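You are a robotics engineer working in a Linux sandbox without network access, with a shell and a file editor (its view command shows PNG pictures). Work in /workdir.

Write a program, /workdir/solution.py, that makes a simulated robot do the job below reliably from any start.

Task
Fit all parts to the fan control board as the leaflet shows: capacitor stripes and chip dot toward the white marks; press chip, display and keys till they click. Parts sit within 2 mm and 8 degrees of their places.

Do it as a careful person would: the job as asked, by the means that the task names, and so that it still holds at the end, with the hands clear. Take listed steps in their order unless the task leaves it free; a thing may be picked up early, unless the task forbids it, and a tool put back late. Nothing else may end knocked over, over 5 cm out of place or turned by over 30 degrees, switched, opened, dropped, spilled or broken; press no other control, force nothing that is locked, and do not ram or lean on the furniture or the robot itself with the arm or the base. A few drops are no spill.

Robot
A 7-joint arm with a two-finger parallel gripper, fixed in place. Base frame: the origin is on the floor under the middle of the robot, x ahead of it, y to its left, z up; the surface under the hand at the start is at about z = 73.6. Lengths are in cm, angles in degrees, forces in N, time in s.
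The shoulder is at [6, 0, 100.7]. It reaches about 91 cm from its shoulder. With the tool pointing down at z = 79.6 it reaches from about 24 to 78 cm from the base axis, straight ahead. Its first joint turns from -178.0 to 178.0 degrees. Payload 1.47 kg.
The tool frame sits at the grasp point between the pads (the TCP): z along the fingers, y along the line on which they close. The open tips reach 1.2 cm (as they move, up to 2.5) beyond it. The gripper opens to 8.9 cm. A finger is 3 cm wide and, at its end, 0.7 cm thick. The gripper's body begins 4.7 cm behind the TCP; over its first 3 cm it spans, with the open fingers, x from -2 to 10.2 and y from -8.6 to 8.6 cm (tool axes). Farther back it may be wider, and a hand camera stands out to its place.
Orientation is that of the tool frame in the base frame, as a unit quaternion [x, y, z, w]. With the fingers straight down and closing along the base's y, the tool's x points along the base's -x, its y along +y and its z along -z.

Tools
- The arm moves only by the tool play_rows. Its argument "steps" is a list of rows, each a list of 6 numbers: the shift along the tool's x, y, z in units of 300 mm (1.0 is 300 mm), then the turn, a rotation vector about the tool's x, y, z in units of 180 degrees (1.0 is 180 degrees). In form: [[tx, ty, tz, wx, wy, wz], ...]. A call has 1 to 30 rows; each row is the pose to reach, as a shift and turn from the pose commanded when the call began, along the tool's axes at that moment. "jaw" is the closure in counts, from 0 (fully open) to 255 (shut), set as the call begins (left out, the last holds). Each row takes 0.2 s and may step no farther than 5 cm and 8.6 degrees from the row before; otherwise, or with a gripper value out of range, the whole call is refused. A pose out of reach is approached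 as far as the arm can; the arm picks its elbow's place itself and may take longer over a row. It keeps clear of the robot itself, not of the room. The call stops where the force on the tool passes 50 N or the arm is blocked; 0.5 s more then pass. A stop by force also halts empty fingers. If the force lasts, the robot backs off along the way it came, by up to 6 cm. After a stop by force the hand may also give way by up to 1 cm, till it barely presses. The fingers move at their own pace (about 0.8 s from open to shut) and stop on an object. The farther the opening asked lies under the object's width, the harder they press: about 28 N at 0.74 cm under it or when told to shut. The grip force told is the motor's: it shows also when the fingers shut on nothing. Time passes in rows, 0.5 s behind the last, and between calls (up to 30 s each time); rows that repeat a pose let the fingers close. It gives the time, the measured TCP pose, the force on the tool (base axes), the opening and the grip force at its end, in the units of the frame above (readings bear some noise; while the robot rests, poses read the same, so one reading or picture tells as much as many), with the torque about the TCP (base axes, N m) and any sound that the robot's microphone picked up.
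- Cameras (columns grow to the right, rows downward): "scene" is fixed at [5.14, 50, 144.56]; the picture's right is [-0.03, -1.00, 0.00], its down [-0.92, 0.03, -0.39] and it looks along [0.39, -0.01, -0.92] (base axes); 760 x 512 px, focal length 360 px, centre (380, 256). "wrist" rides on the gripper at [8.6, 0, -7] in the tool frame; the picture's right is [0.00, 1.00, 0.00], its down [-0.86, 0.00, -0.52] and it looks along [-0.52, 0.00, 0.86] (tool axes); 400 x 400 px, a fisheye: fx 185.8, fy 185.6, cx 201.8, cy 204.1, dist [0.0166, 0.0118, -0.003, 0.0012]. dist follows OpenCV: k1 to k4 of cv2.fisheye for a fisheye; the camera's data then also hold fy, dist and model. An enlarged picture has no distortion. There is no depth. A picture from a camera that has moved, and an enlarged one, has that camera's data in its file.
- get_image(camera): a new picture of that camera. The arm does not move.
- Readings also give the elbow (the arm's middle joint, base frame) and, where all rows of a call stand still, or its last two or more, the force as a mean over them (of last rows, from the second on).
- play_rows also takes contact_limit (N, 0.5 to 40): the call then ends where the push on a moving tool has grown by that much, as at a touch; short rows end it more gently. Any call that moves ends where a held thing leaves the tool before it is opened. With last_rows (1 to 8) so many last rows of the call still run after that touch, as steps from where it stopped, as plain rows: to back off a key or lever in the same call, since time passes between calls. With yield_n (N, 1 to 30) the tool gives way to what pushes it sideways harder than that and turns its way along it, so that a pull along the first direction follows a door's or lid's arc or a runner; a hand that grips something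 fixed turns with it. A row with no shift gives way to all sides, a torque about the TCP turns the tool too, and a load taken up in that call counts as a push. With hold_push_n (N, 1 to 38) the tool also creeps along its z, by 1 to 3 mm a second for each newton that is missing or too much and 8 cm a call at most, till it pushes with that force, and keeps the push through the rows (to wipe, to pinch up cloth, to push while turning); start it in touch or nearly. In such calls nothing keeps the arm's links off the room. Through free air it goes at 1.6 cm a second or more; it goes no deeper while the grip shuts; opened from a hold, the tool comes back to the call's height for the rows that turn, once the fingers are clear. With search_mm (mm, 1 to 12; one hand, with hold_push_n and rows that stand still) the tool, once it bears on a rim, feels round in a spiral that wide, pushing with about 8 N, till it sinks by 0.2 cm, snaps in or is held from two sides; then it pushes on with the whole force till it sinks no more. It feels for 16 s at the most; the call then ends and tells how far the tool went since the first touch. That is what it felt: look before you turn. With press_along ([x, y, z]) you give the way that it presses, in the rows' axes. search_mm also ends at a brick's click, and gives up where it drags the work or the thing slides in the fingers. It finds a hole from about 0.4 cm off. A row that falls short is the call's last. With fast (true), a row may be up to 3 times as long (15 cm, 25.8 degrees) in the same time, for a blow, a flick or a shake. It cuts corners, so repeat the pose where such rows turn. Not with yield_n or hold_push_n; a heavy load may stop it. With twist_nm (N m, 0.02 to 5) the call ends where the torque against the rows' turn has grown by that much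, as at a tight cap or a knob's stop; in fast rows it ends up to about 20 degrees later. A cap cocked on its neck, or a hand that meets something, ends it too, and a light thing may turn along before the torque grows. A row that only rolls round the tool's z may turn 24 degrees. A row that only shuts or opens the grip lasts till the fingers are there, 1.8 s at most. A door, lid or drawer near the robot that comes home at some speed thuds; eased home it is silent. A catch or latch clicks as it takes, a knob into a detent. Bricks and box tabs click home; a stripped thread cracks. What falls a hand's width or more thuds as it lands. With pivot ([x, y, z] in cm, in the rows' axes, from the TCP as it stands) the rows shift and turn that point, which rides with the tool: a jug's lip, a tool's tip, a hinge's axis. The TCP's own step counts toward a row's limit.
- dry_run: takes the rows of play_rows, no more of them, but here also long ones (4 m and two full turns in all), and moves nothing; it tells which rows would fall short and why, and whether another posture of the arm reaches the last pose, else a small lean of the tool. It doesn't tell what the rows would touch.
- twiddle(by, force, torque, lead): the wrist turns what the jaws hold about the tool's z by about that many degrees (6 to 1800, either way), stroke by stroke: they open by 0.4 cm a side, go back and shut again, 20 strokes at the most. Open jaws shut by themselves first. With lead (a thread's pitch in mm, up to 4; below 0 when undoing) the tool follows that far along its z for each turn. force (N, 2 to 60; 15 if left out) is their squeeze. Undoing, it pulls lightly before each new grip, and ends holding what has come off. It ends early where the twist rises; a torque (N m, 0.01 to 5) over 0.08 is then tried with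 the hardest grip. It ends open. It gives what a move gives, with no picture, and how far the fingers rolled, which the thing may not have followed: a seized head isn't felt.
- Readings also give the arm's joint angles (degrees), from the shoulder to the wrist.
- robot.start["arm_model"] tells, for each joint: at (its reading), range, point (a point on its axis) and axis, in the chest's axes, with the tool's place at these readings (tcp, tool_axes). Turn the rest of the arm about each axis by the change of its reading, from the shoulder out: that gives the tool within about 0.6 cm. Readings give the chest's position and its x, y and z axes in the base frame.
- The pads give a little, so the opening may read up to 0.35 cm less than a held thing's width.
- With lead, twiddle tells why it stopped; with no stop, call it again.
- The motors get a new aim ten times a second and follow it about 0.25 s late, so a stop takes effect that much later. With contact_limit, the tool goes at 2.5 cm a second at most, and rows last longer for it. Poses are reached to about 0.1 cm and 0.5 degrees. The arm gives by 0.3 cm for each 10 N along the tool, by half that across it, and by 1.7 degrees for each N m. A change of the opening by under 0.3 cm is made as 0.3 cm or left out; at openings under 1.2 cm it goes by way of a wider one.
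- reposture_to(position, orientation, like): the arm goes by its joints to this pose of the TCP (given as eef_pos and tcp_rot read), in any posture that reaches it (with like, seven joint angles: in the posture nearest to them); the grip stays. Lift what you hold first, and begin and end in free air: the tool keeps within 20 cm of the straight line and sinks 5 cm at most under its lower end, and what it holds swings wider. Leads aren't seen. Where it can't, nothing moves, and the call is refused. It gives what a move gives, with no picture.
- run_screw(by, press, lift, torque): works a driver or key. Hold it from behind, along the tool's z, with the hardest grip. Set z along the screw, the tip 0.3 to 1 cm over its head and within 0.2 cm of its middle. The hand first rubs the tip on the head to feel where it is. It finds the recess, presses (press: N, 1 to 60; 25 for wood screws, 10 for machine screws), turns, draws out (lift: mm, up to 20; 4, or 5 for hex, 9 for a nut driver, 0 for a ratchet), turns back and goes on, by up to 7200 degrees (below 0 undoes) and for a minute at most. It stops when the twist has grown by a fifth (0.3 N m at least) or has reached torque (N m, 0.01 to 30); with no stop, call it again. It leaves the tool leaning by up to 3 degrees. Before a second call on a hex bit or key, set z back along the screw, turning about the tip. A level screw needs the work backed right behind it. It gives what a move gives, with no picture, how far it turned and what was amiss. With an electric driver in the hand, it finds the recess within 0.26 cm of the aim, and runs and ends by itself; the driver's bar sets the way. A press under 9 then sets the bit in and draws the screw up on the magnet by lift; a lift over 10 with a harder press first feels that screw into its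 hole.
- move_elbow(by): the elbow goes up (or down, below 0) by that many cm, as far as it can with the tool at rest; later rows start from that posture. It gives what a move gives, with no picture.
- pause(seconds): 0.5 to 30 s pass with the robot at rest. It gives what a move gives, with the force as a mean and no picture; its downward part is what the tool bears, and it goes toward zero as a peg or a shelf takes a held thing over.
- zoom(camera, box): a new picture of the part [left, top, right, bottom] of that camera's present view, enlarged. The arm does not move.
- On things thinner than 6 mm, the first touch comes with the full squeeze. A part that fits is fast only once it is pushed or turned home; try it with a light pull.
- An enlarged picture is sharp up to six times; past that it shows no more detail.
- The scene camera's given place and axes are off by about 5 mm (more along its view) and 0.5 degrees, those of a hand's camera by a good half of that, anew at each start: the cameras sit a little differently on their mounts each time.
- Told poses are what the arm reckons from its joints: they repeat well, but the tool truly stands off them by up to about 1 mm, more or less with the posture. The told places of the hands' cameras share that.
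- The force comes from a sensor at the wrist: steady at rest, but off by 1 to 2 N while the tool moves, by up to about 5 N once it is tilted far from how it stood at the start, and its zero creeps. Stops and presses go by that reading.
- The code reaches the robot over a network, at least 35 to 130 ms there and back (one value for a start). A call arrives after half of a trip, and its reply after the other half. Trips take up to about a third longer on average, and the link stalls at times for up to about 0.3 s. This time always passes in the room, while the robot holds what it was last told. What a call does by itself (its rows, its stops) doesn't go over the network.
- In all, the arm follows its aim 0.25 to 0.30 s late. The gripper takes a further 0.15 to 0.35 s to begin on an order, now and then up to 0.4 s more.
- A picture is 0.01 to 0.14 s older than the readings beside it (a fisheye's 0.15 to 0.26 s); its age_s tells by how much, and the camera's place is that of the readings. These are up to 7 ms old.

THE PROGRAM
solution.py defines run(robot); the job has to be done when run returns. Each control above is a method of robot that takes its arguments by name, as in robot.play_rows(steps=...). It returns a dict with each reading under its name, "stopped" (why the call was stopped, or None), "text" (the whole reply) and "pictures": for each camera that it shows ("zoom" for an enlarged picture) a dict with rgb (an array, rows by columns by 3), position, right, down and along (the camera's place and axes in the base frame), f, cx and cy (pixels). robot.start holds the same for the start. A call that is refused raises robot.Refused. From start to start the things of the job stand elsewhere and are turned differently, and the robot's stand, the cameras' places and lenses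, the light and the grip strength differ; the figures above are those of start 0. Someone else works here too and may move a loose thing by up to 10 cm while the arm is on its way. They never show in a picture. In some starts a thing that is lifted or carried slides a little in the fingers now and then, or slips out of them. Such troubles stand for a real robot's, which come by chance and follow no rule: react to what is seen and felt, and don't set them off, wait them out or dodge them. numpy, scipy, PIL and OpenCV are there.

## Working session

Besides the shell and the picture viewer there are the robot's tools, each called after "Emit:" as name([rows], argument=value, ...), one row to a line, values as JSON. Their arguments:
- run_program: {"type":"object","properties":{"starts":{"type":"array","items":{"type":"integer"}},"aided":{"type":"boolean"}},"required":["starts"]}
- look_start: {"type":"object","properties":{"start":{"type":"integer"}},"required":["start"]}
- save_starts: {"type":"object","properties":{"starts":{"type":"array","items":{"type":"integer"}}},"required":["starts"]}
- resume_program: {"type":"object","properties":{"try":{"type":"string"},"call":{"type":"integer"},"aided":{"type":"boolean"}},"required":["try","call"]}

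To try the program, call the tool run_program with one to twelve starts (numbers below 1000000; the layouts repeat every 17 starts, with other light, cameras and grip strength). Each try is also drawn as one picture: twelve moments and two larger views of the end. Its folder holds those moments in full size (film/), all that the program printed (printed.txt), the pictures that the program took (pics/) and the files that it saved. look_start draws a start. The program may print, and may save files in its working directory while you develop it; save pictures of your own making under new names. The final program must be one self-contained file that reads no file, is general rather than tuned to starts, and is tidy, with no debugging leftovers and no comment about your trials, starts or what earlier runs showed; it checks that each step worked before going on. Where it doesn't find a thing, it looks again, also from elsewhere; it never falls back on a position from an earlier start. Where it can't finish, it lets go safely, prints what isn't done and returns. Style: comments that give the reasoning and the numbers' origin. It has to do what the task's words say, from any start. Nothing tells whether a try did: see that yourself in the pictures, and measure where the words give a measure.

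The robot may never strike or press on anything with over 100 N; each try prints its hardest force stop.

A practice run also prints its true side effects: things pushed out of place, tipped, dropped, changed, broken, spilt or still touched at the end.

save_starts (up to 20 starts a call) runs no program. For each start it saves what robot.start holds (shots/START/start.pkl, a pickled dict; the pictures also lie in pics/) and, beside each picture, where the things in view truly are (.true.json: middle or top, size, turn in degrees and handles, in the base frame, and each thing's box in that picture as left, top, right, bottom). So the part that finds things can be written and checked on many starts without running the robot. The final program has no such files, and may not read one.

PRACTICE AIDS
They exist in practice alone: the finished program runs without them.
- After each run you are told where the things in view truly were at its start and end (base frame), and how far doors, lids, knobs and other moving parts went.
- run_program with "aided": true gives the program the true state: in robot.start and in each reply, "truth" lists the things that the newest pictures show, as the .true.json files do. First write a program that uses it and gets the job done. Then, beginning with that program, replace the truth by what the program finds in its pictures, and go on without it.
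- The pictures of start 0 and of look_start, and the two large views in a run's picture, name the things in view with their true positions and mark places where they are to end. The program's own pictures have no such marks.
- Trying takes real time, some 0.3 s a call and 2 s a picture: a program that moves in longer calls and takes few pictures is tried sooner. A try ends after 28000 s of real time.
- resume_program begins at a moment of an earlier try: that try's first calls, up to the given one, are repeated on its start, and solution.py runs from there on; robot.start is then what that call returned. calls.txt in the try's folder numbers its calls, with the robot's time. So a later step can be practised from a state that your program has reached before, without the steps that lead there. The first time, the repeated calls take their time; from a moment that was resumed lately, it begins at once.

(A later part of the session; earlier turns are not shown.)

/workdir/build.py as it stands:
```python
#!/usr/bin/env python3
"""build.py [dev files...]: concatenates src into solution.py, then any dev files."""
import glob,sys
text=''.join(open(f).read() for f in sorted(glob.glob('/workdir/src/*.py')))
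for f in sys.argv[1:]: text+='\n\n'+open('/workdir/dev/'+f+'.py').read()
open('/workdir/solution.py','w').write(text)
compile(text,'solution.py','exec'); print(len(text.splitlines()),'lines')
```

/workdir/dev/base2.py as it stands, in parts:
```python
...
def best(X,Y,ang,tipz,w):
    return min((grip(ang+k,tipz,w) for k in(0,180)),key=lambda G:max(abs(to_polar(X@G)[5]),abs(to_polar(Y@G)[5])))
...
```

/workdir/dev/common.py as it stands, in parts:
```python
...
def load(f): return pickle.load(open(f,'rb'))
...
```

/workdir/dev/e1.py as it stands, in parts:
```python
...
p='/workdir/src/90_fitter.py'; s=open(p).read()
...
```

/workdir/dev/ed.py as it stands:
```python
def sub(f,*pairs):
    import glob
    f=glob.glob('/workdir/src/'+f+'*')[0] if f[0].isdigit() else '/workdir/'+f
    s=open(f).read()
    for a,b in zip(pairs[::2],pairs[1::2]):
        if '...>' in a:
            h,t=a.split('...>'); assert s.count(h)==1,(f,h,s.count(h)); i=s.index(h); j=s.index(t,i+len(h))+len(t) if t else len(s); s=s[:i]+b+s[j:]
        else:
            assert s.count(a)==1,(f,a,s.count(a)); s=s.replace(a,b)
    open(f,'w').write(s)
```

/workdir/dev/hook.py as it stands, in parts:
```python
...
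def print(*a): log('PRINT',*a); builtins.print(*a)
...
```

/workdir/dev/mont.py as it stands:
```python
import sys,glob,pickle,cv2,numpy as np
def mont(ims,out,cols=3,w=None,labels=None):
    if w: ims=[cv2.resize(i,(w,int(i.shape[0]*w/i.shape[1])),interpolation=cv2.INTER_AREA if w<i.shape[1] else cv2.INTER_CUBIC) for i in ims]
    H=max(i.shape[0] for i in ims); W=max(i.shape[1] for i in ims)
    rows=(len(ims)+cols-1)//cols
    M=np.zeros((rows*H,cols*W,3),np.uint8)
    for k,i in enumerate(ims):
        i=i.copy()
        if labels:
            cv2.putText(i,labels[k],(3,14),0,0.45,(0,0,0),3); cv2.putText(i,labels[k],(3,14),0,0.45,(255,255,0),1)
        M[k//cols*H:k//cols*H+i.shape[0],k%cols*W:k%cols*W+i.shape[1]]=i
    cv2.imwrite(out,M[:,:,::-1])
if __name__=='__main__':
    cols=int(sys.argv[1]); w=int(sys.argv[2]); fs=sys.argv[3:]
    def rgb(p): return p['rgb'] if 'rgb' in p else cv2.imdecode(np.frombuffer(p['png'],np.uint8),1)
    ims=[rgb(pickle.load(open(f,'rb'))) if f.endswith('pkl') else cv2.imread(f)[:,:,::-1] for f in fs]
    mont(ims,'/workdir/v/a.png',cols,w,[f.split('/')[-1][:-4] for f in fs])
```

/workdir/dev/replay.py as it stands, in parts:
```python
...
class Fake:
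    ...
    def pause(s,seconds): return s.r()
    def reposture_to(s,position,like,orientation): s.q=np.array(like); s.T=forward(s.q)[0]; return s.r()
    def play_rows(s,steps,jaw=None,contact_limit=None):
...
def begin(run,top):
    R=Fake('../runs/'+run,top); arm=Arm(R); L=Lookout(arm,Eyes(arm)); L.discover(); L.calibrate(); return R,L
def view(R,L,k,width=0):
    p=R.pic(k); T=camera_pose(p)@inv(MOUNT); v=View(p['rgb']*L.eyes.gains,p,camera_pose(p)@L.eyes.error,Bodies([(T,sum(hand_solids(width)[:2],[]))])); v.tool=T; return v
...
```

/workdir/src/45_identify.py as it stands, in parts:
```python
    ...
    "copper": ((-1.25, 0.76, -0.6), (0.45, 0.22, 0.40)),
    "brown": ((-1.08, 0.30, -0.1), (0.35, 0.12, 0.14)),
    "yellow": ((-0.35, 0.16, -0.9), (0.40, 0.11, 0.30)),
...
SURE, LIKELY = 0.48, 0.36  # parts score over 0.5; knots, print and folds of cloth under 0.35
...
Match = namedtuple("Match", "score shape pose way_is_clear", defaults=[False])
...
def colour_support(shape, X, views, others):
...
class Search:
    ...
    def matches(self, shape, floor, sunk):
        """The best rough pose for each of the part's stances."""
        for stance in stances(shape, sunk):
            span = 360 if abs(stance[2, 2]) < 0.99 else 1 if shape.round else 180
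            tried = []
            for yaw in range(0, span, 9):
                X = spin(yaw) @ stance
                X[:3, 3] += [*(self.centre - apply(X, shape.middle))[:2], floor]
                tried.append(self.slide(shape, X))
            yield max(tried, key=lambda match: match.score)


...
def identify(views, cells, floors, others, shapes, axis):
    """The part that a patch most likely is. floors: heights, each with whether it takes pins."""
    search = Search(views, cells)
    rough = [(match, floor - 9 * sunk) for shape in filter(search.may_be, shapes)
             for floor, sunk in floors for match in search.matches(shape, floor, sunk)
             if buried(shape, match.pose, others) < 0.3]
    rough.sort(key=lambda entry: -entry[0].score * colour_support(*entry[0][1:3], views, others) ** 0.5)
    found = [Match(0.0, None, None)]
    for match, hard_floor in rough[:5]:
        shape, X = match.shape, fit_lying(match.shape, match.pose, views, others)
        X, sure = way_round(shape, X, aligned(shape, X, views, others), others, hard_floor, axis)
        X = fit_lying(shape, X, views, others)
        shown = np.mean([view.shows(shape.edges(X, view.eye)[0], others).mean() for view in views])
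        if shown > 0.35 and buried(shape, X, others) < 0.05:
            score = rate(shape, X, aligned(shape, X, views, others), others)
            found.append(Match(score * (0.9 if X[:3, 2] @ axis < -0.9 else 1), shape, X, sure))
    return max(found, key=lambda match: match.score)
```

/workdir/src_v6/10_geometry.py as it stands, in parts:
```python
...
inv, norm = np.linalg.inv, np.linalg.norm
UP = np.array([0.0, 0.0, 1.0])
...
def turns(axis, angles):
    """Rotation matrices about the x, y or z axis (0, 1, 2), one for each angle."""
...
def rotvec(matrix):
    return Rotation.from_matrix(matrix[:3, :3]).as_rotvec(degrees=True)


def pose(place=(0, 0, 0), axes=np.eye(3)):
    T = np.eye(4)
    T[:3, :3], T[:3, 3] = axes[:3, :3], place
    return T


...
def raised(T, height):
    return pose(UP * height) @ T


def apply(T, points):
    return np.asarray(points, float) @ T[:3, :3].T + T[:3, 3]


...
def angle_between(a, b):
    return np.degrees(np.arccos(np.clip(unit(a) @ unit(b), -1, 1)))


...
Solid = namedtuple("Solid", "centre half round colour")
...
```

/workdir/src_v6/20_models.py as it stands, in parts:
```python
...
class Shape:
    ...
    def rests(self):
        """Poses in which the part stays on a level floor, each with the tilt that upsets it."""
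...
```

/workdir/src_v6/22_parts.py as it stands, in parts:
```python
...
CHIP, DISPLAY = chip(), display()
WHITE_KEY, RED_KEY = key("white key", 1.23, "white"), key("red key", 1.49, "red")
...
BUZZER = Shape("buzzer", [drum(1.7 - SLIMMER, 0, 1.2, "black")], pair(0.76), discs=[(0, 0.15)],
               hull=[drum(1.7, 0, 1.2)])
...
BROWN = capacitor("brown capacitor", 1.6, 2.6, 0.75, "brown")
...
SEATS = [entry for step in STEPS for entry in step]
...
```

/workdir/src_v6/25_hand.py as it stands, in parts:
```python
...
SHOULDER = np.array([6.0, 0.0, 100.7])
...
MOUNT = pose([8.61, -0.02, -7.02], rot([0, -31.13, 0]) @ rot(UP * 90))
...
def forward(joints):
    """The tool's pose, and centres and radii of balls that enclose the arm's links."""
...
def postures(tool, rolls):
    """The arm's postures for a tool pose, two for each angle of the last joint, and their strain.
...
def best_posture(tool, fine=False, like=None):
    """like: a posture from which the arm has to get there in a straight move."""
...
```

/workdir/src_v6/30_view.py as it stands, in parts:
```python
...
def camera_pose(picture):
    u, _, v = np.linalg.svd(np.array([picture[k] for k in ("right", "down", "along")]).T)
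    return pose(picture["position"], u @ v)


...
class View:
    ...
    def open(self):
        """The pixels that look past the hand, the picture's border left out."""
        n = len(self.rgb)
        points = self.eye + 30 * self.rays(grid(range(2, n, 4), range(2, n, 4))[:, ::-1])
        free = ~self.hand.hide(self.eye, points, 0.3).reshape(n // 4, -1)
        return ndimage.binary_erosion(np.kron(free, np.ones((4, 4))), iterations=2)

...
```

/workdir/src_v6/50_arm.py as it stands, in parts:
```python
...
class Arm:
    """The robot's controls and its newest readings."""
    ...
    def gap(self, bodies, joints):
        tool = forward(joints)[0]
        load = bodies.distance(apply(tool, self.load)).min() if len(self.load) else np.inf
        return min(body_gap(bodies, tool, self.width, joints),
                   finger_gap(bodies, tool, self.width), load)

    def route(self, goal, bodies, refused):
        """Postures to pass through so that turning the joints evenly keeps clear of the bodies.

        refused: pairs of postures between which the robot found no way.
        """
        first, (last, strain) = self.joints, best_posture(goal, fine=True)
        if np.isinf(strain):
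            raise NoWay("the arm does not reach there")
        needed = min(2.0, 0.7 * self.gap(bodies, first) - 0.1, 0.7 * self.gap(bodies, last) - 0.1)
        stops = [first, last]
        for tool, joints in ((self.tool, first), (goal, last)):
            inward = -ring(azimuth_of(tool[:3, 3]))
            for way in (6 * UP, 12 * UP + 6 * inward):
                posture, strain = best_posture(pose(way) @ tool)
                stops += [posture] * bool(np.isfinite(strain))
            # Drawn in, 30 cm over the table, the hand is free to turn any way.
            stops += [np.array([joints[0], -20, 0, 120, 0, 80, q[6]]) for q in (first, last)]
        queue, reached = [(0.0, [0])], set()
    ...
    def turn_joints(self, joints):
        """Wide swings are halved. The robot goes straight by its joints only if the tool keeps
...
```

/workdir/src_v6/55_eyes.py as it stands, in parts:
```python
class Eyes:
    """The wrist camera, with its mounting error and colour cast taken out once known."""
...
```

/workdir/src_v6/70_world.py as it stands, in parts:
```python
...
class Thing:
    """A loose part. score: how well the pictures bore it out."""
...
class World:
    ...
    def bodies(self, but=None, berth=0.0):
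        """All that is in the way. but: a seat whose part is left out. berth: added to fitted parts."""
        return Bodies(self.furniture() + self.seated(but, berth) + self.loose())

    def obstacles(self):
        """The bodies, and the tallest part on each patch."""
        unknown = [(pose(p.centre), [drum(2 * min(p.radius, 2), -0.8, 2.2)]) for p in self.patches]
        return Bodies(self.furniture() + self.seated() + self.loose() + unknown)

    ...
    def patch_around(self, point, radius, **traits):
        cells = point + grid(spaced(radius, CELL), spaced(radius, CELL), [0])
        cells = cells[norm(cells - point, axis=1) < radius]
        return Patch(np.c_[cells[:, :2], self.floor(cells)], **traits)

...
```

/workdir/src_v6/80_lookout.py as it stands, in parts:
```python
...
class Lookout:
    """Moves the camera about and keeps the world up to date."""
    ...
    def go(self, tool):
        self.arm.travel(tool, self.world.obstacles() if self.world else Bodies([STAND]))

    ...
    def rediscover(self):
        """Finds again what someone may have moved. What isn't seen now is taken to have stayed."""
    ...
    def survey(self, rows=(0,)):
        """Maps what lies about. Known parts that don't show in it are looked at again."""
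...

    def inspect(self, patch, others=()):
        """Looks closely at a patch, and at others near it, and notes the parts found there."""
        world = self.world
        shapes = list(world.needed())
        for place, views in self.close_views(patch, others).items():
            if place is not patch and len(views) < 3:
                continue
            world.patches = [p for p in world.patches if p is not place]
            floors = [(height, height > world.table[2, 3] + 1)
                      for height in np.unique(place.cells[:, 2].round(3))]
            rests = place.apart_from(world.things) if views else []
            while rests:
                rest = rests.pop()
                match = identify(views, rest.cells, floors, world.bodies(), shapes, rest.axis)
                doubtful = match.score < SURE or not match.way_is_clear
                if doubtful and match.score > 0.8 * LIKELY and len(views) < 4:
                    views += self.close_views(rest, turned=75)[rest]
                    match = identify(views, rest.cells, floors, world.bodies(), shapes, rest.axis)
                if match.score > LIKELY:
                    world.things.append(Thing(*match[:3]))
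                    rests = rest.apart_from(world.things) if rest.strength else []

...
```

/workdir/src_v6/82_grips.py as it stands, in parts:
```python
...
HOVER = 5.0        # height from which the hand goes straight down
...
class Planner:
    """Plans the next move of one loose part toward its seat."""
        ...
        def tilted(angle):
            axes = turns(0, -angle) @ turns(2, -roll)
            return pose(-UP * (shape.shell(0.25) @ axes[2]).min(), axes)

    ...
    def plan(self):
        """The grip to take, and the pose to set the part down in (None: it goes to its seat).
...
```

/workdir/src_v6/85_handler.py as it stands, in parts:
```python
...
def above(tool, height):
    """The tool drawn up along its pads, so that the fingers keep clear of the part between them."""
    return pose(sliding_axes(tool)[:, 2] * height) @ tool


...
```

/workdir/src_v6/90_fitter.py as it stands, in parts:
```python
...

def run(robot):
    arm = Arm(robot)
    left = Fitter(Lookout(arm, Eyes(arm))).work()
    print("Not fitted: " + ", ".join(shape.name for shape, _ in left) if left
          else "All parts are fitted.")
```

```bash
cd /workdir/dev && python3 - <<'E'
from ed import sub
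sub('45','''    "brown": ((-1.08, 0.30, -0.1), (0.35, 0.12, 0.14)),''','''    "brown": ((-1.08, 0.30, -0.14), (0.35, 0.12, 0.19)),''',
'''    rough.sort(key=lambda entry: -entry[0].score * colour_support(*entry[0][1:3], views, others) ** 0.5)
    found = [Match(0.0, None, None)]
    for match, hard_floor in rough[:5]:
''','''    # The best outline is kept whatever its colours: a stripe may yet be on the wrong side.
    rough.sort(key=lambda entry: -entry[0].score)
    rough[1:] = sorted(rough[1:], key=lambda entry: (
        -entry[0].score * colour_support(*entry[0][1:3], views, others) ** 0.5))
    found = [Match(0.0, None, None)]
    for match, hard_floor in rough[:6]:
''',
'''            yield max(tried, key=lambda match: match.score)
''','''            yield max(tried, key=lambda match: match.score)
''')
sub('70','''    def missing(self):...>.values())
''','''    def best(self, shape):
        """The likeliest loose parts of a shape, as many as are needed."""
        things = [thing for thing in self.things if thing.shape is shape]
        return sorted(things, key=lambda thing: -thing.score)[:self.needed()[shape]]

    def trusted(self):
        return [thing for shape in self.needed() for thing in self.best(shape) if thing.score > SURE]

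    def missing(self):
        """The parts that are neither fitted nor found for sure."""
        return list((self.needed() - Counter(thing.shape for thing in self.trusted())).elements())
''')
sub('80','''    def inspect(self, patch, others=()):
        """Looks closely at a patch, and at others near it, and notes the parts found there."""
        world = self.world
        shapes = list(world.needed())
''','''    def inspect(self, patch, others, shapes, least):
        """Looks closely at a patch, and at others near it, and notes the parts found there.

        shapes: those to look for. least: the score that a part has to reach.
        """
        world = self.world
''','0.8 * LIKELY and len(views) < 4','0.8 * least and len(views) < 4','if match.score > LIKELY:','if match.score > least:',
'''        for rows in ((), (0,), (-15, 0, 18)):...>world.patches, self.unseen = [], world.missing()
''','''        for rows, least in (((), LIKELY), ((0,), LIKELY), ((-15, 0, 18), 0.8 * LIKELY)):
            if rows:
                # What is missing may have been taken for something else.
                world.things = world.trusted()
                self.rediscover()
                self.survey(rows)
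            while world.patches and world.missing():
                count = len(world.missing())
                likely = world.patches[:count + 2]
                patch = min(likely[:count], key=lambda p: norm(p.centre - self.arm.tip))
                world.patches.remove(patch)
                self.inspect(patch, [p for p in likely if 0 < norm(p.centre - patch.centre) < 6],
                             list(Counter(world.missing()) if rows else world.needed()), least)
            things = world.best(shape)
            if things and (rows or len(world.missing()) <= self.unseen):
                world.patches, self.unseen = [], len(world.missing())
''')
sub('50','''        needed = min(2.0, 0.7 * self.gap(bodies, first) - 0.1, 0.7 * self.gap(bodies, last) - 0.1)
''','''        # On the way the hand may come a little closer to things than it is at either end.
        closest = min(self.gap(bodies, first), self.gap(bodies, last), 3.0)
        needed = closest - 0.3 * abs(closest) - 0.1
''')
E
grep -n "missing()" ../src/*.py; sed -n 935,975p ../runs/037_start102/calls.txt | tr '\n' ';'; cat ../runs/037_start102/printed.txt | cut -c1-200; ls ../runs/037_start102/film
```

```text
../src/80_lookout.py:286:            while world.patches and world.missing():
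../src/80_lookout.py:287:                count = len(world.missing())
../src/80_lookout.py:292:                             list(Counter(world.missing()) if rows else world.needed()), least)
../src/80_lookout.py:294:            if things and (rows or len(world.missing()) <= self.unseen):
../src/80_lookout.py:295:                world.patches, self.unseen = [], len(world.missing())
935 1313.5 s zoom;936 1315.6 s play_rows;937 1317.5 s play_rows;938 1319.2 s play_rows;939 1321.2 s play_rows;940 1322.6 s play_rows;941 1324.1 s play_rows;942 1325.4 s pause;943 1325.5 s zoom;944 1331.2 s reposture_to;945 1332.2 s reposture_to;946 1333.5 s pause;947 1333.6 s zoom;948 1336.7 s play_rows;949 1339.3 s play_rows;950 1340.7 s play_rows;951 1342.6 s play_rows;952 1346.4 s reposture_to;953 1347.7 s pause;954 1347.8 s zoom;955 1349.9 s reposture_to;956 1351.2 s pause;957 1351.3 s zoom;958 1356.1 s reposture_to;959 1357.4 s pause;960 1357.5 s zoom;961 1363.3 s play_rows;962 1370.3 s reposture_to;963 1372.7 s reposture_to;964 1374.0 s pause;brown capacitor: stopped on the way (the force on the tool passed its limit at 58 N (the readings are from after the stop); the commanded pose is now the measured one)
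brown capacitor: cannot reshape array of size 1 into shape (4,4)
brown capacitor: cannot reshape array of size 1 into shape (4,4)
brown capacitor: cannot reshape array of size 1 into shape (4,4)
brown capacitor: cannot reshape array of size 1 into shape (4,4)
Not fitted: brown capacitor, brown capacitor, choke, yellow capacitor, grey capacitor, cooler, transformer
00_0s.png
01_39s.png
02_88s.png
03_137s.png
04_223s.png
05_317s.png
06_491s.png
07_676s.png
08_834s.png
09_978s.png
10_1204s.png
11_1374s.png
```

View /workdir/runs/037_start102/film.png

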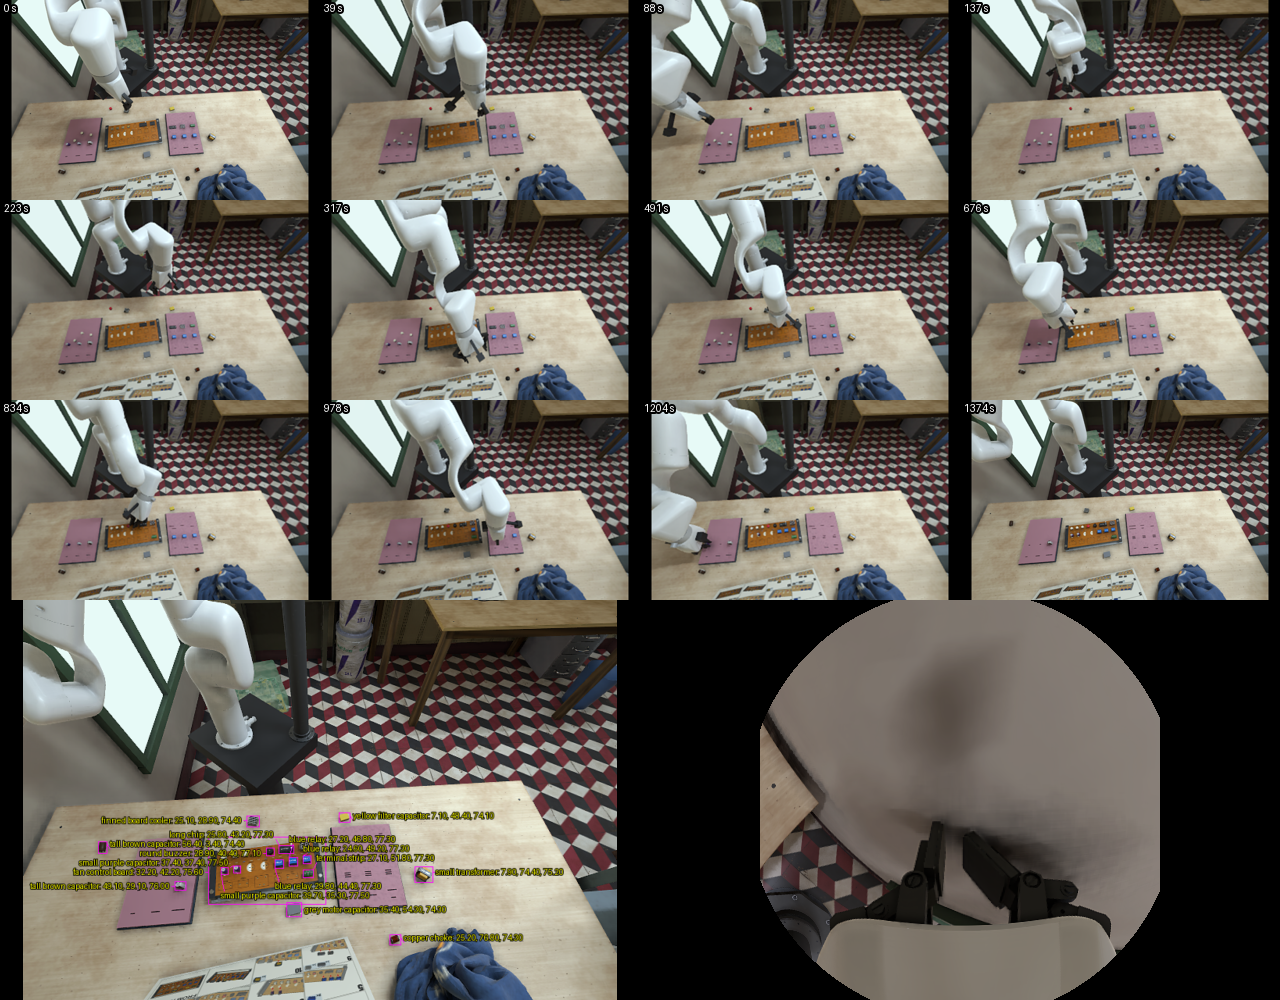

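```bash
cd /workdir/dev && ls ../runs/037_start102/pics | tail -8; cat > a13.py <<'E'
from replay import *
import common
run='037_start102'
R=Fake('../runs/'+run,0); P=np.array([l['position'] for l in R.L]); k=next(k for k in range(10,99) if np.ptp(P[k:k+6],axis=0).max()<.05)
if not os.path.exists('c102.pk'):
    R,L=begin(run,P[k,2]-38+3.2); L.survey(); w=L.world
    pickle.dump((L.eyes.error,L.eyes.gains,w.pads,w.board,w.leaflet,w.table,[tuple(c) for c in w.clutter]),open('c102.pk','wb'))
arm=Arm(R); L=Lookout(arm,Eyes(arm))
L.eyes.error,L.eyes.gains,pads,board,leaflet,table,cl=load('c102.pk'); w=L.world=World(pads,board,leaflet,table); w.clutter=[Solid(*c) for c in cl]
t=table[2,3]; print(table, apply(inv(table),SHOULDER))
for f in sorted(glob.glob(R.d+'/pics/*.json'),key=lambda f:int(os.path.basename(f).split('_')[0]))[-8:]:
    if 'scene' in f: continue
    T=camera_pose(json.load(open(f)))@inv(MOUNT); print(f[-15:],T[:3,3],T[:3,2],apply(inv(table),T[:3,3]),best_posture(T)[0].round())
n=len(R.L); vs=[view(R,L,k,3) for k in range(n-3,n)]; p=w.patch_around(np.array([56.4,3.4,t]),2.5)
m=identify(vs,p.cells,[(t,False)],w.bodies(),[BROWN],UP); print(m.score,m.pose)
for s,pl in SEATS[:13]: w.fitted[pl]=(s,pose(pl))
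g,T=Planner(w,Thing(*m[:3]),SEATS[13][1],[pose()]).plan(); goal=above(m.pose@g.tool,HOVER); print(goal,angle_between(goal[:3,2],-UP))
arm.tool=vs[-1].tool; arm.joints=best_posture(arm.tool,True)[0]; arm.width=3; q=arm.joints; print(q)
for j in arm.route(goal,w.obstacles(),[]):
    print('leg',j)
    for x in np.linspace(q,j,9): T=forward(x)[0]; print('   ',T[:3,3],apply(inv(table),T[:3,3]),T[:3,2],arm.gap(w.obstacles(),x))
    q=j
E
python3 a13.py
```

```text
984_zoom.json
984_zoom.png
987_zoom.json
987_zoom.png
990_zoom.json
990_zoom.png
995_zoom.json
995_zoom.png
[[ 0.686  0.728  0.    37.568]
 [-0.728  0.686 -0.    60.025]
 [-0.    -0.     1.    73.54 ]
 [ 0.     0.     0.     1.   ]] [ 22.036 -64.139  27.161]
s/987_zoom.json [68.49  25.731 82.997] [-0.     0.003 -1.   ] [46.163 -1.011  9.462] [21. 50.  2. 66. -2. 64. 57.]
s/990_zoom.json [50.627  1.67  79.543] [ 0.488  0.099 -0.867] [ 51.426 -30.512   6.008] [ -9.  11.   0. 154. -38. -17.  19.]
s/995_zoom.json [65.664 13.531 81.876] [-0.156 -0.472 -0.867] [ 53.105 -11.435   8.341] [ 22.  55.  -1.  61. -22.  85. -45.]
/1003_zoom.json [65.621 13.583 81.892] [-0.157 -0.472 -0.868] [ 53.038 -11.431   8.358] [ 22.  54.  -1.  61. -22.  85. -45.]
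/1007_zoom.json [57.357  5.12  81.306] [-0.498 -0.709 -0.499] [ 53.53  -23.248   7.771] [ 22.  65.  -2.  54. -31. 113. 147.]
/1015_zoom.json [47.549  2.784 88.349] [-0.003 -0.004 -1.   ] [ 48.504 -31.99   14.813] [ 15.  -3. -11. 135.  -1.  48.   1.]
/1018_zoom.json [61.318 16.918 82.991] [-0.001  0.003 -1.   ] [ 47.66  -12.275   9.456] [ 19.  29.  -2. 100.   2.  50.  57.]
/1021_zoom.json [40.559 -4.709 79.566] [ 0.499  0.036 -0.866] [ 49.166 -42.215   6.031] [  -4.   -3.    4.  155.  132.    3. -135.]
0.6128425394781322 [[ 0.815  0.129 -0.566 56.991]
 [-0.559 -0.088 -0.825  4.305]
 [-0.156  0.988  0.    74.469]
 [ 0.     0.     0.     1.   ]]
[[ 0.239  0.825  0.513 55.079]
 [ 0.349 -0.566  0.747  1.517]
 [ 0.906 -0.    -0.423 81.101]
 [ 0.     0.     0.     1.   ]] 64.99992451806965
[   0.014   -3.061   -0.01   155.022  132.473    2.797 -135.65 ]
leg [ -18.572   22.851   -1.161  132.808   92.577   61.693 -152.95 ]
    [40.559 -4.709 79.566] [ 49.166 -42.215   6.031] [ 0.499  0.036 -0.866] 3.0
    [44.087 -4.127 79.635] [ 51.161 -39.248   6.1  ] [ 0.556  0.116 -0.823] 3.0
    [47.194 -3.413 79.765] [ 52.772 -36.497   6.23 ] [ 0.598  0.203 -0.775] 3.0
    [49.832 -2.597 79.934] [ 53.988 -34.018   6.399] [ 0.624  0.295 -0.724] 3.0
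    [51.964 -1.719 80.129] [ 54.81  -31.863   6.594] [ 0.633  0.389 -0.67 ] 3.0
    [53.564 -0.82  80.34 ] [ 55.252 -30.083   6.806] [ 0.625  0.484 -0.612] 3.0
    [54.615  0.052 80.568] [ 55.339 -28.72    7.034] [ 0.602  0.577 -0.552] 3.0
    [55.117  0.848 80.818] [ 55.104 -27.809   7.284] [ 0.564  0.665 -0.489] 3.0
    [55.079  1.517 81.101] [ 54.591 -27.378   7.567] [ 0.513  0.747 -0.423] 3.0
```

```bash
cd /workdir/dev && cat >> a13.py <<'E'
import base64
S=[np.array(x).tolist() for x in (L.eyes.error,L.eyes.gains,pads,board,leaflet,table,m.pose)]
open('x5.py','w').write('_ST='+repr(S)+'''
def run(robot):
    robot=Spy(robot); arm=Arm(robot); L=Lookout(arm,Eyes(arm))
    L.eyes.error,L.eyes.gains,pads,board,leaflet,table,X=map(np.array,_ST); w=L.world=World(list(pads),board,leaflet,table)
    for s,pl in SEATS[:13]: w.fitted[pl]=(s,pose(pl))
    print('start',arm.joints,arm.tool[:3,3])
    for tried in ([pose()],):
        g,T=Planner(w,Thing(.6,BROWN,X),SEATS[13][1],tried).plan(); goal=above(X@g.tool,HOVER)
    print(arm.route(goal,w.obstacles(),[]))
    note=arm.note
    def n(r): print('  at',r['joint angles'],r['eef_pos'],r['clock'],r.get('stopped'),r['text'][:150]); return note(r)
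    arm.note=n
    L.go(goal)
''')
E
python3 a13.py >/dev/null; cd ..; python3 build.py hook x5
```

```text
2897 lines
```

Emit:
resume_program(try="037_start102", call=962)

```text
start 102: the program ran to its end; ended at 1373 s after 2 calls; force stops 0; side effects: none; picture: runs/038_start102/film.png
truly, at the start (base frame, cm): fan control board middle [32.2, 42.2, 75.6], turned -42.0 degrees; round buzzer middle [31.4, 75.0, 74.3], turned 57.0 degrees; terminal strip middle [9.1, 63.4, 75.5], turned -47.0 degrees; blue relay middle [13.1, 67.2, 75.5], turned -47.0 degrees; blue relay middle [16.7, 63.3, 75.5], turned -47.0 degrees; blue relay middle [20.3, 59.4, 75.5], turned -47.0 degrees; small purple capacitor middle [52.7, 25.2, 75.7], turned 133.0 degrees; small purple capacitor middle [56.3, 21.3, 75.7], turned -47.0 degrees; tall brown capacitor middle [65.1, 29.2, 74.4], turned -155.0 degrees; tall brown capacitor middle [49.0, 29.0, 76.0], turned 133.0 degrees; yellow filter capacitor middle [7.1, 48.4, 74.1], turned 148.0 degrees; copper choke middle [25.2, 76.8, 74.3], turned -120.0 degrees; finned board cooler middle [25.1, 28.9, 74.4], turned 30.0 degrees; grey motor capacitor middle [35.4, 54.3, 74.3], turned 142.0 degrees; small transformer middle [7.9, 74.4, 75.2], turned -84.0 degrees; long chip middle [16.4, 55.7, 75.0], turned -47.0 degrees
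truly, at the end (base frame, cm): fan control board middle [32.2, 42.2, 75.6], turned -42.0 degrees; round buzzer middle [28.9, 40.4, 77.1], turned -41.0 degrees; terminal strip middle [27.1, 51.8, 77.3], turned 138.0 degrees; blue relay middle [29.8, 44.4, 77.3], turned -43.0 degrees; blue relay middle [24.6, 49.2, 77.3], turned -42.0 degrees; blue relay middle [27.2, 46.8, 77.3], turned -43.0 degrees; small purple capacitor middle [37.4, 37.4, 77.5], turned -42.0 degrees; small purple capacitor middle [39.7, 35.3, 77.5], turned -42.0 degrees; tall brown capacitor middle [56.4, 3.4, 74.4], turned -35.0 degrees; tall brown capacitor middle [49.1, 29.1, 76.0], turned 134.0 degrees; yellow filter capacitor middle [7.1, 48.4, 74.1], turned 148.0 degrees; copper choke middle [25.2, 76.8, 74.3], turned -120.0 degrees; finned board cooler middle [25.1, 28.9, 74.4], turned 30.0 degrees; grey motor capacitor middle [35.4, 54.3, 74.3], turned 142.0 degrees; small transformer middle [7.9, 74.4, 75.2], turned -84.0 degrees; long chip middle [25.8, 43.2, 77.3], turned -42.0 degrees
start [  42.2  -16.7  -41.6  150.2  140.8  -14.9 -149.7] [40.66 -4.75 85.69]
[array([ -18.57,   22.85,   -1.16,  132.81,   92.58,   61.69, -152.95])]
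  at [-18.7, 22.9, -1.1, 132.7, 92.4, 61.9, -153.1] [55.11, 1.53, 81.13] 1373.1 None clock: 1373.1
eef_pos: [55.11, 1.53, 81.13]
tcp_rot: [0.745, 0.394, 0.476, -0.251]
wrist_force: [1.3, -0.2, 0.1]
moment: [0.03, 0.05, 0.14]
width: 3.1
```

```bash
cd /workdir; cat > solution.py <<'E'
def run(robot):
    print(robot.start["text"])
E
grep -h POSTURE runs/03[0-6]*/log.txt | cut -c1-170 | tail -30; grep -h POSTURE runs/03[0-6]*/log.txt | wc -l;  grep -h REFUSED runs/03[0-6]*/log.txt | cut -c1-330 | tail -12
```

```text
[947 1266s/2149 v240] POSTURE [ 63.1    2.03   0.36 142.35   0.13  35.84 -66.9 ] [48.8, 2.0, 14.7, 142.4, -0.8, 35.7, -66.0]
[441 571s/776 v151] POSTURE [  3.31   1.65  -0.48 134.42   2.22  44.13 -99.05] [-11.1, 1.5, 14.1, 134.5, 1.5, 44.2, -98.4]
[457 592s/808 v154] POSTURE [  3.92   0.43  -0.   134.13   0.    45.44 -30.  ] [-9.1, 0.3, 13.1, 134.2, 0.0, 45.4, -30.0]
[188 219s/283 v91] POSTURE [ 78.27   1.99  -0.73 126.94   0.03  51.08  -0.05] [63.5, 2.1, 14.0, 126.7, -0.8, 51.3, 0.6]
[92 98s/99 v43] POSTURE [ 33.72   2.59   0.58 107.32   1.46  55.14  -5.4 ] [51.2, 2.8, -17.3, 107.1, 2.8, 55.4, -6.4]
[1111 1587s/2223 v302] POSTURE [ 16.33   0.16   6.53 136.23 -22.75  61.23 -38.65] [-10.5, -0.1, 33.4, 136.2, -22.5, 61.4, -38.7]
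[1426 2017s/2983 v388] POSTURE [ 89.91   1.92   0.17 137.3   -0.01  40.78  18.8 ] [77.5, 1.8, 12.4, 137.6, -0.8, 40.6, 19.4]
[1433 2032s/2999 v390] POSTURE [ 71.84   2.05  -0.73 128.88   0.03  49.07 -23.  ] [58.2, 2.0, 13.2, 128.9, -0.9, 49.2, -22.1]
[1464 2080s/3045 v397] POSTURE [ 89.81   1.93   0.25 137.28  -0.01  40.79  18.8 ] [76.7, 2.1, 13.5, 137.1, -0.9, 41.0, 19.6]
[1530 2203s/3166 v412] POSTURE [ 89.57   1.97   0.48 137.24  -0.03  40.79  18.8 ] [77.5, 1.9, 12.4, 137.4, -0.6, 40.7, 19.1]
[1679 2472s/3449 v445] POSTURE [ 90.59   1.82  -0.55 137.42   0.03  40.76  18.8 ] [78.0, 1.9, 11.8, 137.4, -0.3, 40.7, 18.8]
[1834 2739s/3819 v474] POSTURE [ 85.81   0.98   2.45 147.27  48.63  -4.64  76.07] [71.8, 0.9, 15.7, 148.1, 44.1, -4.7, 79.8]
[136 150s/180 v68] POSTURE [-24.6    1.51  -0.97 126.98   0.03  51.51  -0.05] [-41.7, 1.6, 16.3, 126.8, -0.7, 51.6, 0.7]
[586 744s/966 v223] POSTURE [   1.44    1.37   -0.37  136.67    0.04   41.93 -112.8 ] [-13.0, 1.3, 14.1, 136.8, -0.5, 41.9, -112.3]
[602 767s/1005 v226] POSTURE [  1.43   0.17  -0.   136.16   0.    43.67   0.  ] [-10.9, 0.2, 12.4, 136.1, -0.1, 43.7, 0.0]
[842 1075s/1395 v296] POSTURE [  5.3    0.82   0.22 163.35 -49.75 -17.31  24.6 ] [17.5, 0.7, -11.8, 163.5, -49.4, -17.5, 24.3]
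[1103 1394s/1843 v391] POSTURE [  5.8    0.76  -0.48 163.43 -49.8  -17.35  24.6 ] [18.4, 0.6, -12.8, 163.5, -49.5, -17.3, 24.6]
[1744 2360s/3443 v500] POSTURE [-71.82 -11.09   0.58 159.32   5.47  -8.67 -22.9 ] [-71.8, -10.9, 3.7, 158.7, 18.0, -8.4, -32.6]
[1709 2541s/3721 v428] POSTURE [  0.61   2.84  -0.33 131.67  -0.    45.27 104.1 ] [25.8, 27.1, -0.6, 98.0, -0.1, 54.4, 76.8]
[1835 2688s/3915 v480] POSTURE [-10.68   2.1   -0.24 133.82  34.63  47.9   68.45] [8.9, 2.2, -19.8, 133.8, 35.4, 48.3, 67.9]
[1851 2709s/3956 v483] POSTURE [  0.3    1.64  -0.   130.43   0.    47.93  90.  ] [15.0, 1.8, -14.6, 130.3, 0.2, 48.0, 89.9]
[218 282s/365 v99] POSTURE [ 39.61  -1.81   0.75 130.92   0.03  50.89  -0.05] [27.4, -1.9, 13.0, 130.8, 0.4, 51.0, -0.3]
[415 557s/752 v149] POSTURE [-22.88   1.36   0.03 141.25  -0.    37.39   7.15] [-6.3, 1.4, -16.6, 141.2, 0.9, 37.5, 6.5]
[522 705s/969 v168] POSTURE [  8.54  -1.5    0.   138.19   0.    43.31 -30.  ] [-7.9, -1.5, 16.3, 138.1, 1.0, 43.3, -30.7]
[76 73s/76 v37] POSTURE [ 28.88   1.27  -0.08 111.2    1.85  52.61  -6.6 ] [46.7, 1.5, -18.0, 111.0, 2.4, 53.0, -6.8]
[2088 3009s/18687 v488] POSTURE [ 28.88   1.27  -0.08 111.2    1.85  52.61  -6.6 ] [46.6, 1.1, -17.9, 111.5, 2.5, 52.3, -7.2]
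[342 449s/599 v137] POSTURE [  2.08   1.4   -0.89 134.57  -6.59  45.85 112.85] [15.7, 1.4, -14.6, 134.6, -5.9, 45.8, 112.3]
[358 470s/638 v140] POSTURE [ -0.99  -0.03   0.   136.17   0.    43.87  90.  ] [14.1, 0.0, -15.1, 136.3, -0.1, 43.8, 90.2]
[452 614s/822 v156] POSTURE [-20.69   3.04  -0.14 136.46  -2.49  45.2  -19.  ] [-7.9, 3.0, -12.9, 136.5, -1.7, 45.1, -19.6]
[577 803s/1104 v177] POSTURE [ 47.74   0.83   1.81 143.01 -33.69  48.84 131.05] [33.2, 0.7, 16.3, 143.1, -33.9, 48.7, 130.9]
33
[1025 1449s/2153 v250] REFUSED reposture_to it found no way there; nothing moved [-44.05  10.25  12.   137.28 -60.67   5.19  -6.2 ] [ 52.05 -22.82  84.35]
[1143 1625s/2479 v270] REFUSED reposture_to it found no way there; nothing moved [ 31.55  13.93  -0.13 119.3  -16.91  73.1  -24.9 ] [42.46 14.97 85.28]
[1577 2279s/12731 v371] REFUSED reposture_to it found no way there; nothing moved [ 49.19  19.    -3.09 108.35  32.03  41.03 103.  ] [43.47 46.93 90.65]
[1895 2765s/17030 v430] REFUSED reposture_to it found no way there; nothing moved [ 17.83  13.57   0.08 132.35  49.34  55.92  41.2 ] [40.42 24.01 81.37]
[1927 2818s/17361 v436] REFUSED reposture_to it found no way there; nothing moved [ 55.92  37.67   0.06  85.95 -33.04  65.36 -66.2 ] [48.4  44.07 85.22]
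[1008 1419s/2059 v276] REFUSED reposture_to it found no way there; nothing moved [  3.96  -8.6   -8.51 165.77  98.69 -59.23 -27.  ] [ 24.13 -26.13  94.24]
[1184 1692s/2467 v308] REFUSED reposture_to it found no way there; nothing moved [ 28.44 -19.71  -0.71 136.06 -24.5   82.86 -47.  ] [36.37  4.99 97.87]
[1256 1801s/2660 v321] REFUSED reposture_to it found no way there; nothing moved [   0.78  -29.3    -0.01  172.74  -29.75   14.32 -134.6 ] [39.08  1.07 85.89]
[1257 1804s/2664 v321] REFUSED reposture_to it found no way there; nothing moved [   0.78  -29.3    -0.01  172.74  -29.75   14.32 -134.6 ] [39.08  1.07 85.89]
[1267 1817s/2683 v324] REFUSED reposture_to it found no way there; nothing moved [ 78.84  44.14  -0.03 126.39  52.29 -58.92  -8.25] [35.83 48.72 81.97]
[1267 1817s/2683 v324] REFUSED reposture_to it found no way there; nothing moved [ 41.87   5.17  -2.07 149.64  10.25 -20.36 -70.92] [47.87 31.22 89.78]
[1354 1951s/2926 v342] REFUSED reposture_to it found no way there; nothing moved [ 57.45  17.91   1.46 146.33  89.27 -48.45 -20.75] [43.57 16.96 85.75]
```

Emit:
resume_program(try="037_start102", call=963)

```text
start 102: the program ran to its end; ended at 1373 s after 0 calls; force stops 1, the hardest at 60 N; side effects: none; picture: runs/039_start102/film.png
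truly, at the start (base frame, cm): fan control board middle [32.2, 42.2, 75.6], turned -42.0 degrees; round buzzer middle [31.4, 75.0, 74.3], turned 57.0 degrees; terminal strip middle [9.1, 63.4, 75.5], turned -47.0 degrees; blue relay middle [13.1, 67.2, 75.5], turned -47.0 degrees; blue relay middle [16.7, 63.3, 75.5], turned -47.0 degrees; blue relay middle [20.3, 59.4, 75.5], turned -47.0 degrees; small purple capacitor middle [52.7, 25.2, 75.7], turned 133.0 degrees; small purple capacitor middle [56.3, 21.3, 75.7], turned -47.0 degrees; tall brown capacitor middle [65.1, 29.2, 74.4], turned -155.0 degrees; tall brown capacitor middle [49.0, 29.0, 76.0], turned 133.0 degrees; yellow filter capacitor middle [7.1, 48.4, 74.1], turned 148.0 degrees; copper choke middle [25.2, 76.8, 74.3], turned -120.0 degrees; finned board cooler middle [25.1, 28.9, 74.4], turned 30.0 degrees; grey motor capacitor middle [35.4, 54.3, 74.3], turned 142.0 degrees; small transformer middle [7.9, 74.4, 75.2], turned -84.0 degrees; long chip middle [16.4, 55.7, 75.0], turned -47.0 degrees
truly, at the end (base frame, cm): fan control board middle [32.2, 42.2, 75.6], turned -42.0 degrees; round buzzer middle [28.9, 40.4, 77.1], turned -41.0 degrees; terminal strip middle [27.1, 51.8, 77.3], turned 138.0 degrees; blue relay middle [29.8, 44.4, 77.3], turned -43.0 degrees; blue relay middle [24.6, 49.2, 77.3], turned -42.0 degrees; blue relay middle [27.2, 46.8, 77.3], turned -43.0 degrees; small purple capacitor middle [37.4, 37.4, 77.5], turned -42.0 degrees; small purple capacitor middle [39.7, 35.3, 77.5], turned -42.0 degrees; tall brown capacitor middle [56.4, 3.4, 74.4], turned -35.0 degrees; tall brown capacitor middle [49.1, 29.1, 76.0], turned 134.0 degrees; yellow filter capacitor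 middle [7.1, 48.4, 74.1], turned 148.0 degrees; copper choke middle [25.2, 76.8, 74.3], turned -120.0 degrees; finned board cooler middle [25.1, 28.9, 74.4], turned 30.0 degrees; grey motor capacitor middle [35.4, 54.3, 74.3], turned 142.0 degrees; small transformer middle [7.9, 74.4, 75.2], turned -84.0 degrees; long chip middle [25.8, 43.2, 77.3], turned -42.0 degrees
clock: 1373.2
eef_pos: [64.24, -15.15, 100.68]
tcp_rot: [0.799, 0.201, 0.472, 0.312]
wrist_force: [-3.7, 2.2, 2.1]
moment: [-0.03, 0.05, -0.18]
width: 3.41
grip_force: 0.1
joint angles: [7.9, 12.1, -19.3, 139.0, 10.0, -39.2, -48.6]
elbow: [17.08, -0.2, 128.3]
chest position: [-0.02, 0.01, 100.68]
chest axes: [[1.0, -0.0003, 0.0002], [0.0003, 1.0, -0.0001], [-0.0002, 0.0001, 1.0]]
stops so far: 1, the hardest at 60 N
stopped: the force on the tool passed its limit at 60 N (the readings are from after the stop); the commanded pose is now the measured one
```

```bash
cd /workdir/dev && python3 - <<'E'
from common import *
q=np.array([42.2,-16.7,-41.6,150.2,140.8,-14.9,-149.7]); T=forward(q)[0]
print(best_posture(T)); Q,s=postures(T,np.arange(-171.,172,2)); print(np.c_[Q,s][np.argsort(s)[:8]].round(2))
T0=raised(T,-6); print(best_posture(T0,True))
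E
```

```text
(array([ -28.186,  -10.232,   -0.802,  154.218, -121.405,  -17.621,   93.   ]), np.float64(0.3042804596556006))
[[ -28.19  -10.23   -0.8   154.22 -121.41  -17.62   93.      0.3 ]
 [ -31.73  -10.37    2.36  154.64 -119.52  -18.09   91.      0.31]
 [ -35.58  -10.55    5.83  155.07 -117.6   -18.63   89.      0.33]
 [   0.56  -23.37   -0.12  172.28   45.46    1.09  -49.      0.34]
 [ -24.9   -10.13   -3.7   153.81 -123.26  -17.21   95.      0.35]
 [  -0.35  -23.21    1.39  171.93   48.17    1.41  -51.      0.35]
 [ -39.75  -10.8     9.63  155.5  -115.65  -19.26   87.      0.37]
 [  -1.43  -23.07    3.01  171.56   50.86    1.79  -53.      0.37]]
(array([  -0.579,   -2.812,    0.032,  153.992,  138.5  ,    1.997, -142.9  ]), np.float64(0.47496901409736125))
```

```bash
cd /workdir/dev && python3 - <<'E'
from ed import sub
sub('50','''        """Wide swings are halved. The robot goes straight by its joints only if the tool keeps
        near the straight line (20 cm, and 5 cm under it), and refuses to swing a load far."""
''','''        """Tells whether the arm took the posture; it may reach the same pose in another one.

        Wide swings are halved. The robot goes straight by its joints only if the tool keeps
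        near the straight line (20 cm, and 5 cm under it), and refuses to swing a load far.
        """
''','''as_quat().tolist())):
                    return
''','''as_quat().tolist())):
                    return np.abs(joints - self.joints).max() < 30
''','''        self.turn_joints((self.joints + joints) / 2)
        self.turn_joints(joints)
''','''        return self.turn_joints((self.joints + joints) / 2) and self.turn_joints(joints)
''','''        refused = []
        while len(refused) < 5:...>joints]))
''','''        """Follows a route, and plans a new one wherever the robot departs from it."""
        refused = []
        while len(refused) < 5:
            with suppress(self.robot.Refused):
                for joints in self.route(goal, bodies, refused):
                    if not self.turn_joints(joints):
                        break
                if norm((goal - self.tool)[:3, 3]) < 1 and norm(rotvec(goal @ inv(self.tool))) < 5:
                    return
            refused.append(np.array([self.joints, joints]))
''')
sub('82','''# first tilt, past their balance, and tip on to the second.
TIPPING = {**dict.fromkeys((WHITE_KEY, RED_KEY, BUZZER), [(25, 0), (110, 90)]),
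           **dict.fromkeys((CHIP, DISPLAY), [(25, 0), (55, 0)])}
''','''# first tilt, past their balance, and tip on to the second. The third angle tells which side
# is down: flat parts go over an end, where their balance is steepest (82 and 72 degrees).
TIPPING = {**dict.fromkeys((WHITE_KEY, RED_KEY, BUZZER), [(25, 0, 0), (110, 90, 0)]),
           CHIP: [(65, 0, side) for side in (90, 270)] + [(25, 0, side) for side in (0, 180)],
           DISPLAY: [(55, 0, side) for side in (90, 270)] + [(25, 0, side) for side in (0, 180)]}
''','''        def tilted(angle):
            axes = turns(0, -angle) @ turns(2, -roll)
''','''        def tilted(angle, side):
            axes = turns(0, -angle) @ turns(2, side - roll)
''','''        for release, rest in TIPPING.get(shape, ()):
            self.releases.append(tilted(release))
            self.rests.append(tilted(rest))
''','''        for release, rest, side in TIPPING.get(shape, ()):
            self.releases.append(tilted(release, side))
            self.rests.append(tilted(rest, side))
''','''                      if (upset > 9.5 or shape.round) and (shape.pins or X[2, 2] > -0.9)]
''','''                      if (upset > steady or shape.round) and (shape.pins or X[2, 2] > -0.9)]
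''','''        # A drum lies on any line''','''        steady = 25 if shape is CHIP else 9.5  # on its side, the chip falls over its own legs
        # A drum lies on any line''')
E
sed -i '/^ims=\[\]/,$d' a11.py; python3 a11.py
```

```text
chip [(np.float64(90.0), array([ 1., -0.,  0.]), 8), (np.float64(90.0), array([0., 1., 0.]), 19), (np.float64(0.0), array([ 0., -0.,  1.]), 47), (np.float64(180.0), array([-0., -0., -1.]), 71), (np.float64(90.0), array([ 0., -1.,  0.]), 19), (np.float64(90.0), array([-1., -0.,  0.]), 8)]
   0 2.4 18.0 w 1.4200000000000004 lean 65.0 50.0 tilt 65.0 tip [ 0.145  0.    -1.007]
   1 2.4 18.0 w 1.4200000000000004 lean 65.0 50.0 tilt 65.0 tip [ 0.145  0.    -1.007]
   2 2.4 19.5 w 1.4200000000000004 lean 65.0 50.0 tilt 65.0 tip [ 0.145  0.    -1.007]
   3 2.4 21.0 w 1.4200000000000004 lean 65.0 50.0 tilt 65.0 tip [ 0.145  0.    -1.007]
display [(np.float64(90.0), array([ 1., -0.,  0.]), 17), (np.float64(90.0), array([0., 1., 0.]), 22), (np.float64(0.0), array([ 0., -0.,  1.]), 45), (np.float64(180.0), array([-0., -0., -1.]), 68), (np.float64(90.0), array([ 0., -1.,  0.]), 22), (np.float64(90.0), array([-1., -0.,  0.]), 17)]
   0 0 9.4 w 1.9000000000000001 lean 55.0 35.0 tilt 90.0 tip [ 0.189  0.    -0.559]
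   0 0.7 11.9 w 1.9000000000000001 lean 25.0 65.0 tilt 90.0 tip [-0.169  0.     0.045]
   0 2.4 18.7 w 1.9000000000000001 lean 25.0 65.0 tilt 90.0 tip [-0.169  0.     0.045]
   1 0 9.5 w 1.9000000000000001 lean 30.0 60.0 tilt 90.0 tip [-0.275  0.    -0.069]
   1 0.7 11.9 w 1.9000000000000001 lean 25.0 65.0 tilt 90.0 tip [-0.169  0.     0.045]
   1 2.4 18.7 w 1.9000000000000001 lean 25.0 65.0 tilt 90.0 tip [-0.169  0.     0.045]
   2 0 9.5 w 2.5 lean 60.0 30.0 tilt 90.0 tip [ 0.     0.017 -0.622]
   2 0.7 11.9 w 1.9000000000000001 lean 25.0 65.0 tilt 90.0 tip [0.169 0.    0.045]
   2 2.4 18.7 w 1.9000000000000001 lean 25.0 65.0 tilt 90.0 tip [0.169 0.    0.045]
   3 0 9.8 w 1.9000000000000001 lean 55.0 35.0 tilt 90.0 tip [-0.189  0.    -0.559]
   3 0.7 11.9 w 1.9000000000000001 lean 25.0 65.0 tilt 90.0 tip [0.169 0.    0.045]
   3 2.4 18.7 w 1.9000000000000001 lean 25.0 65.0 tilt 90.0 tip [0.169 0.    0.045]
```

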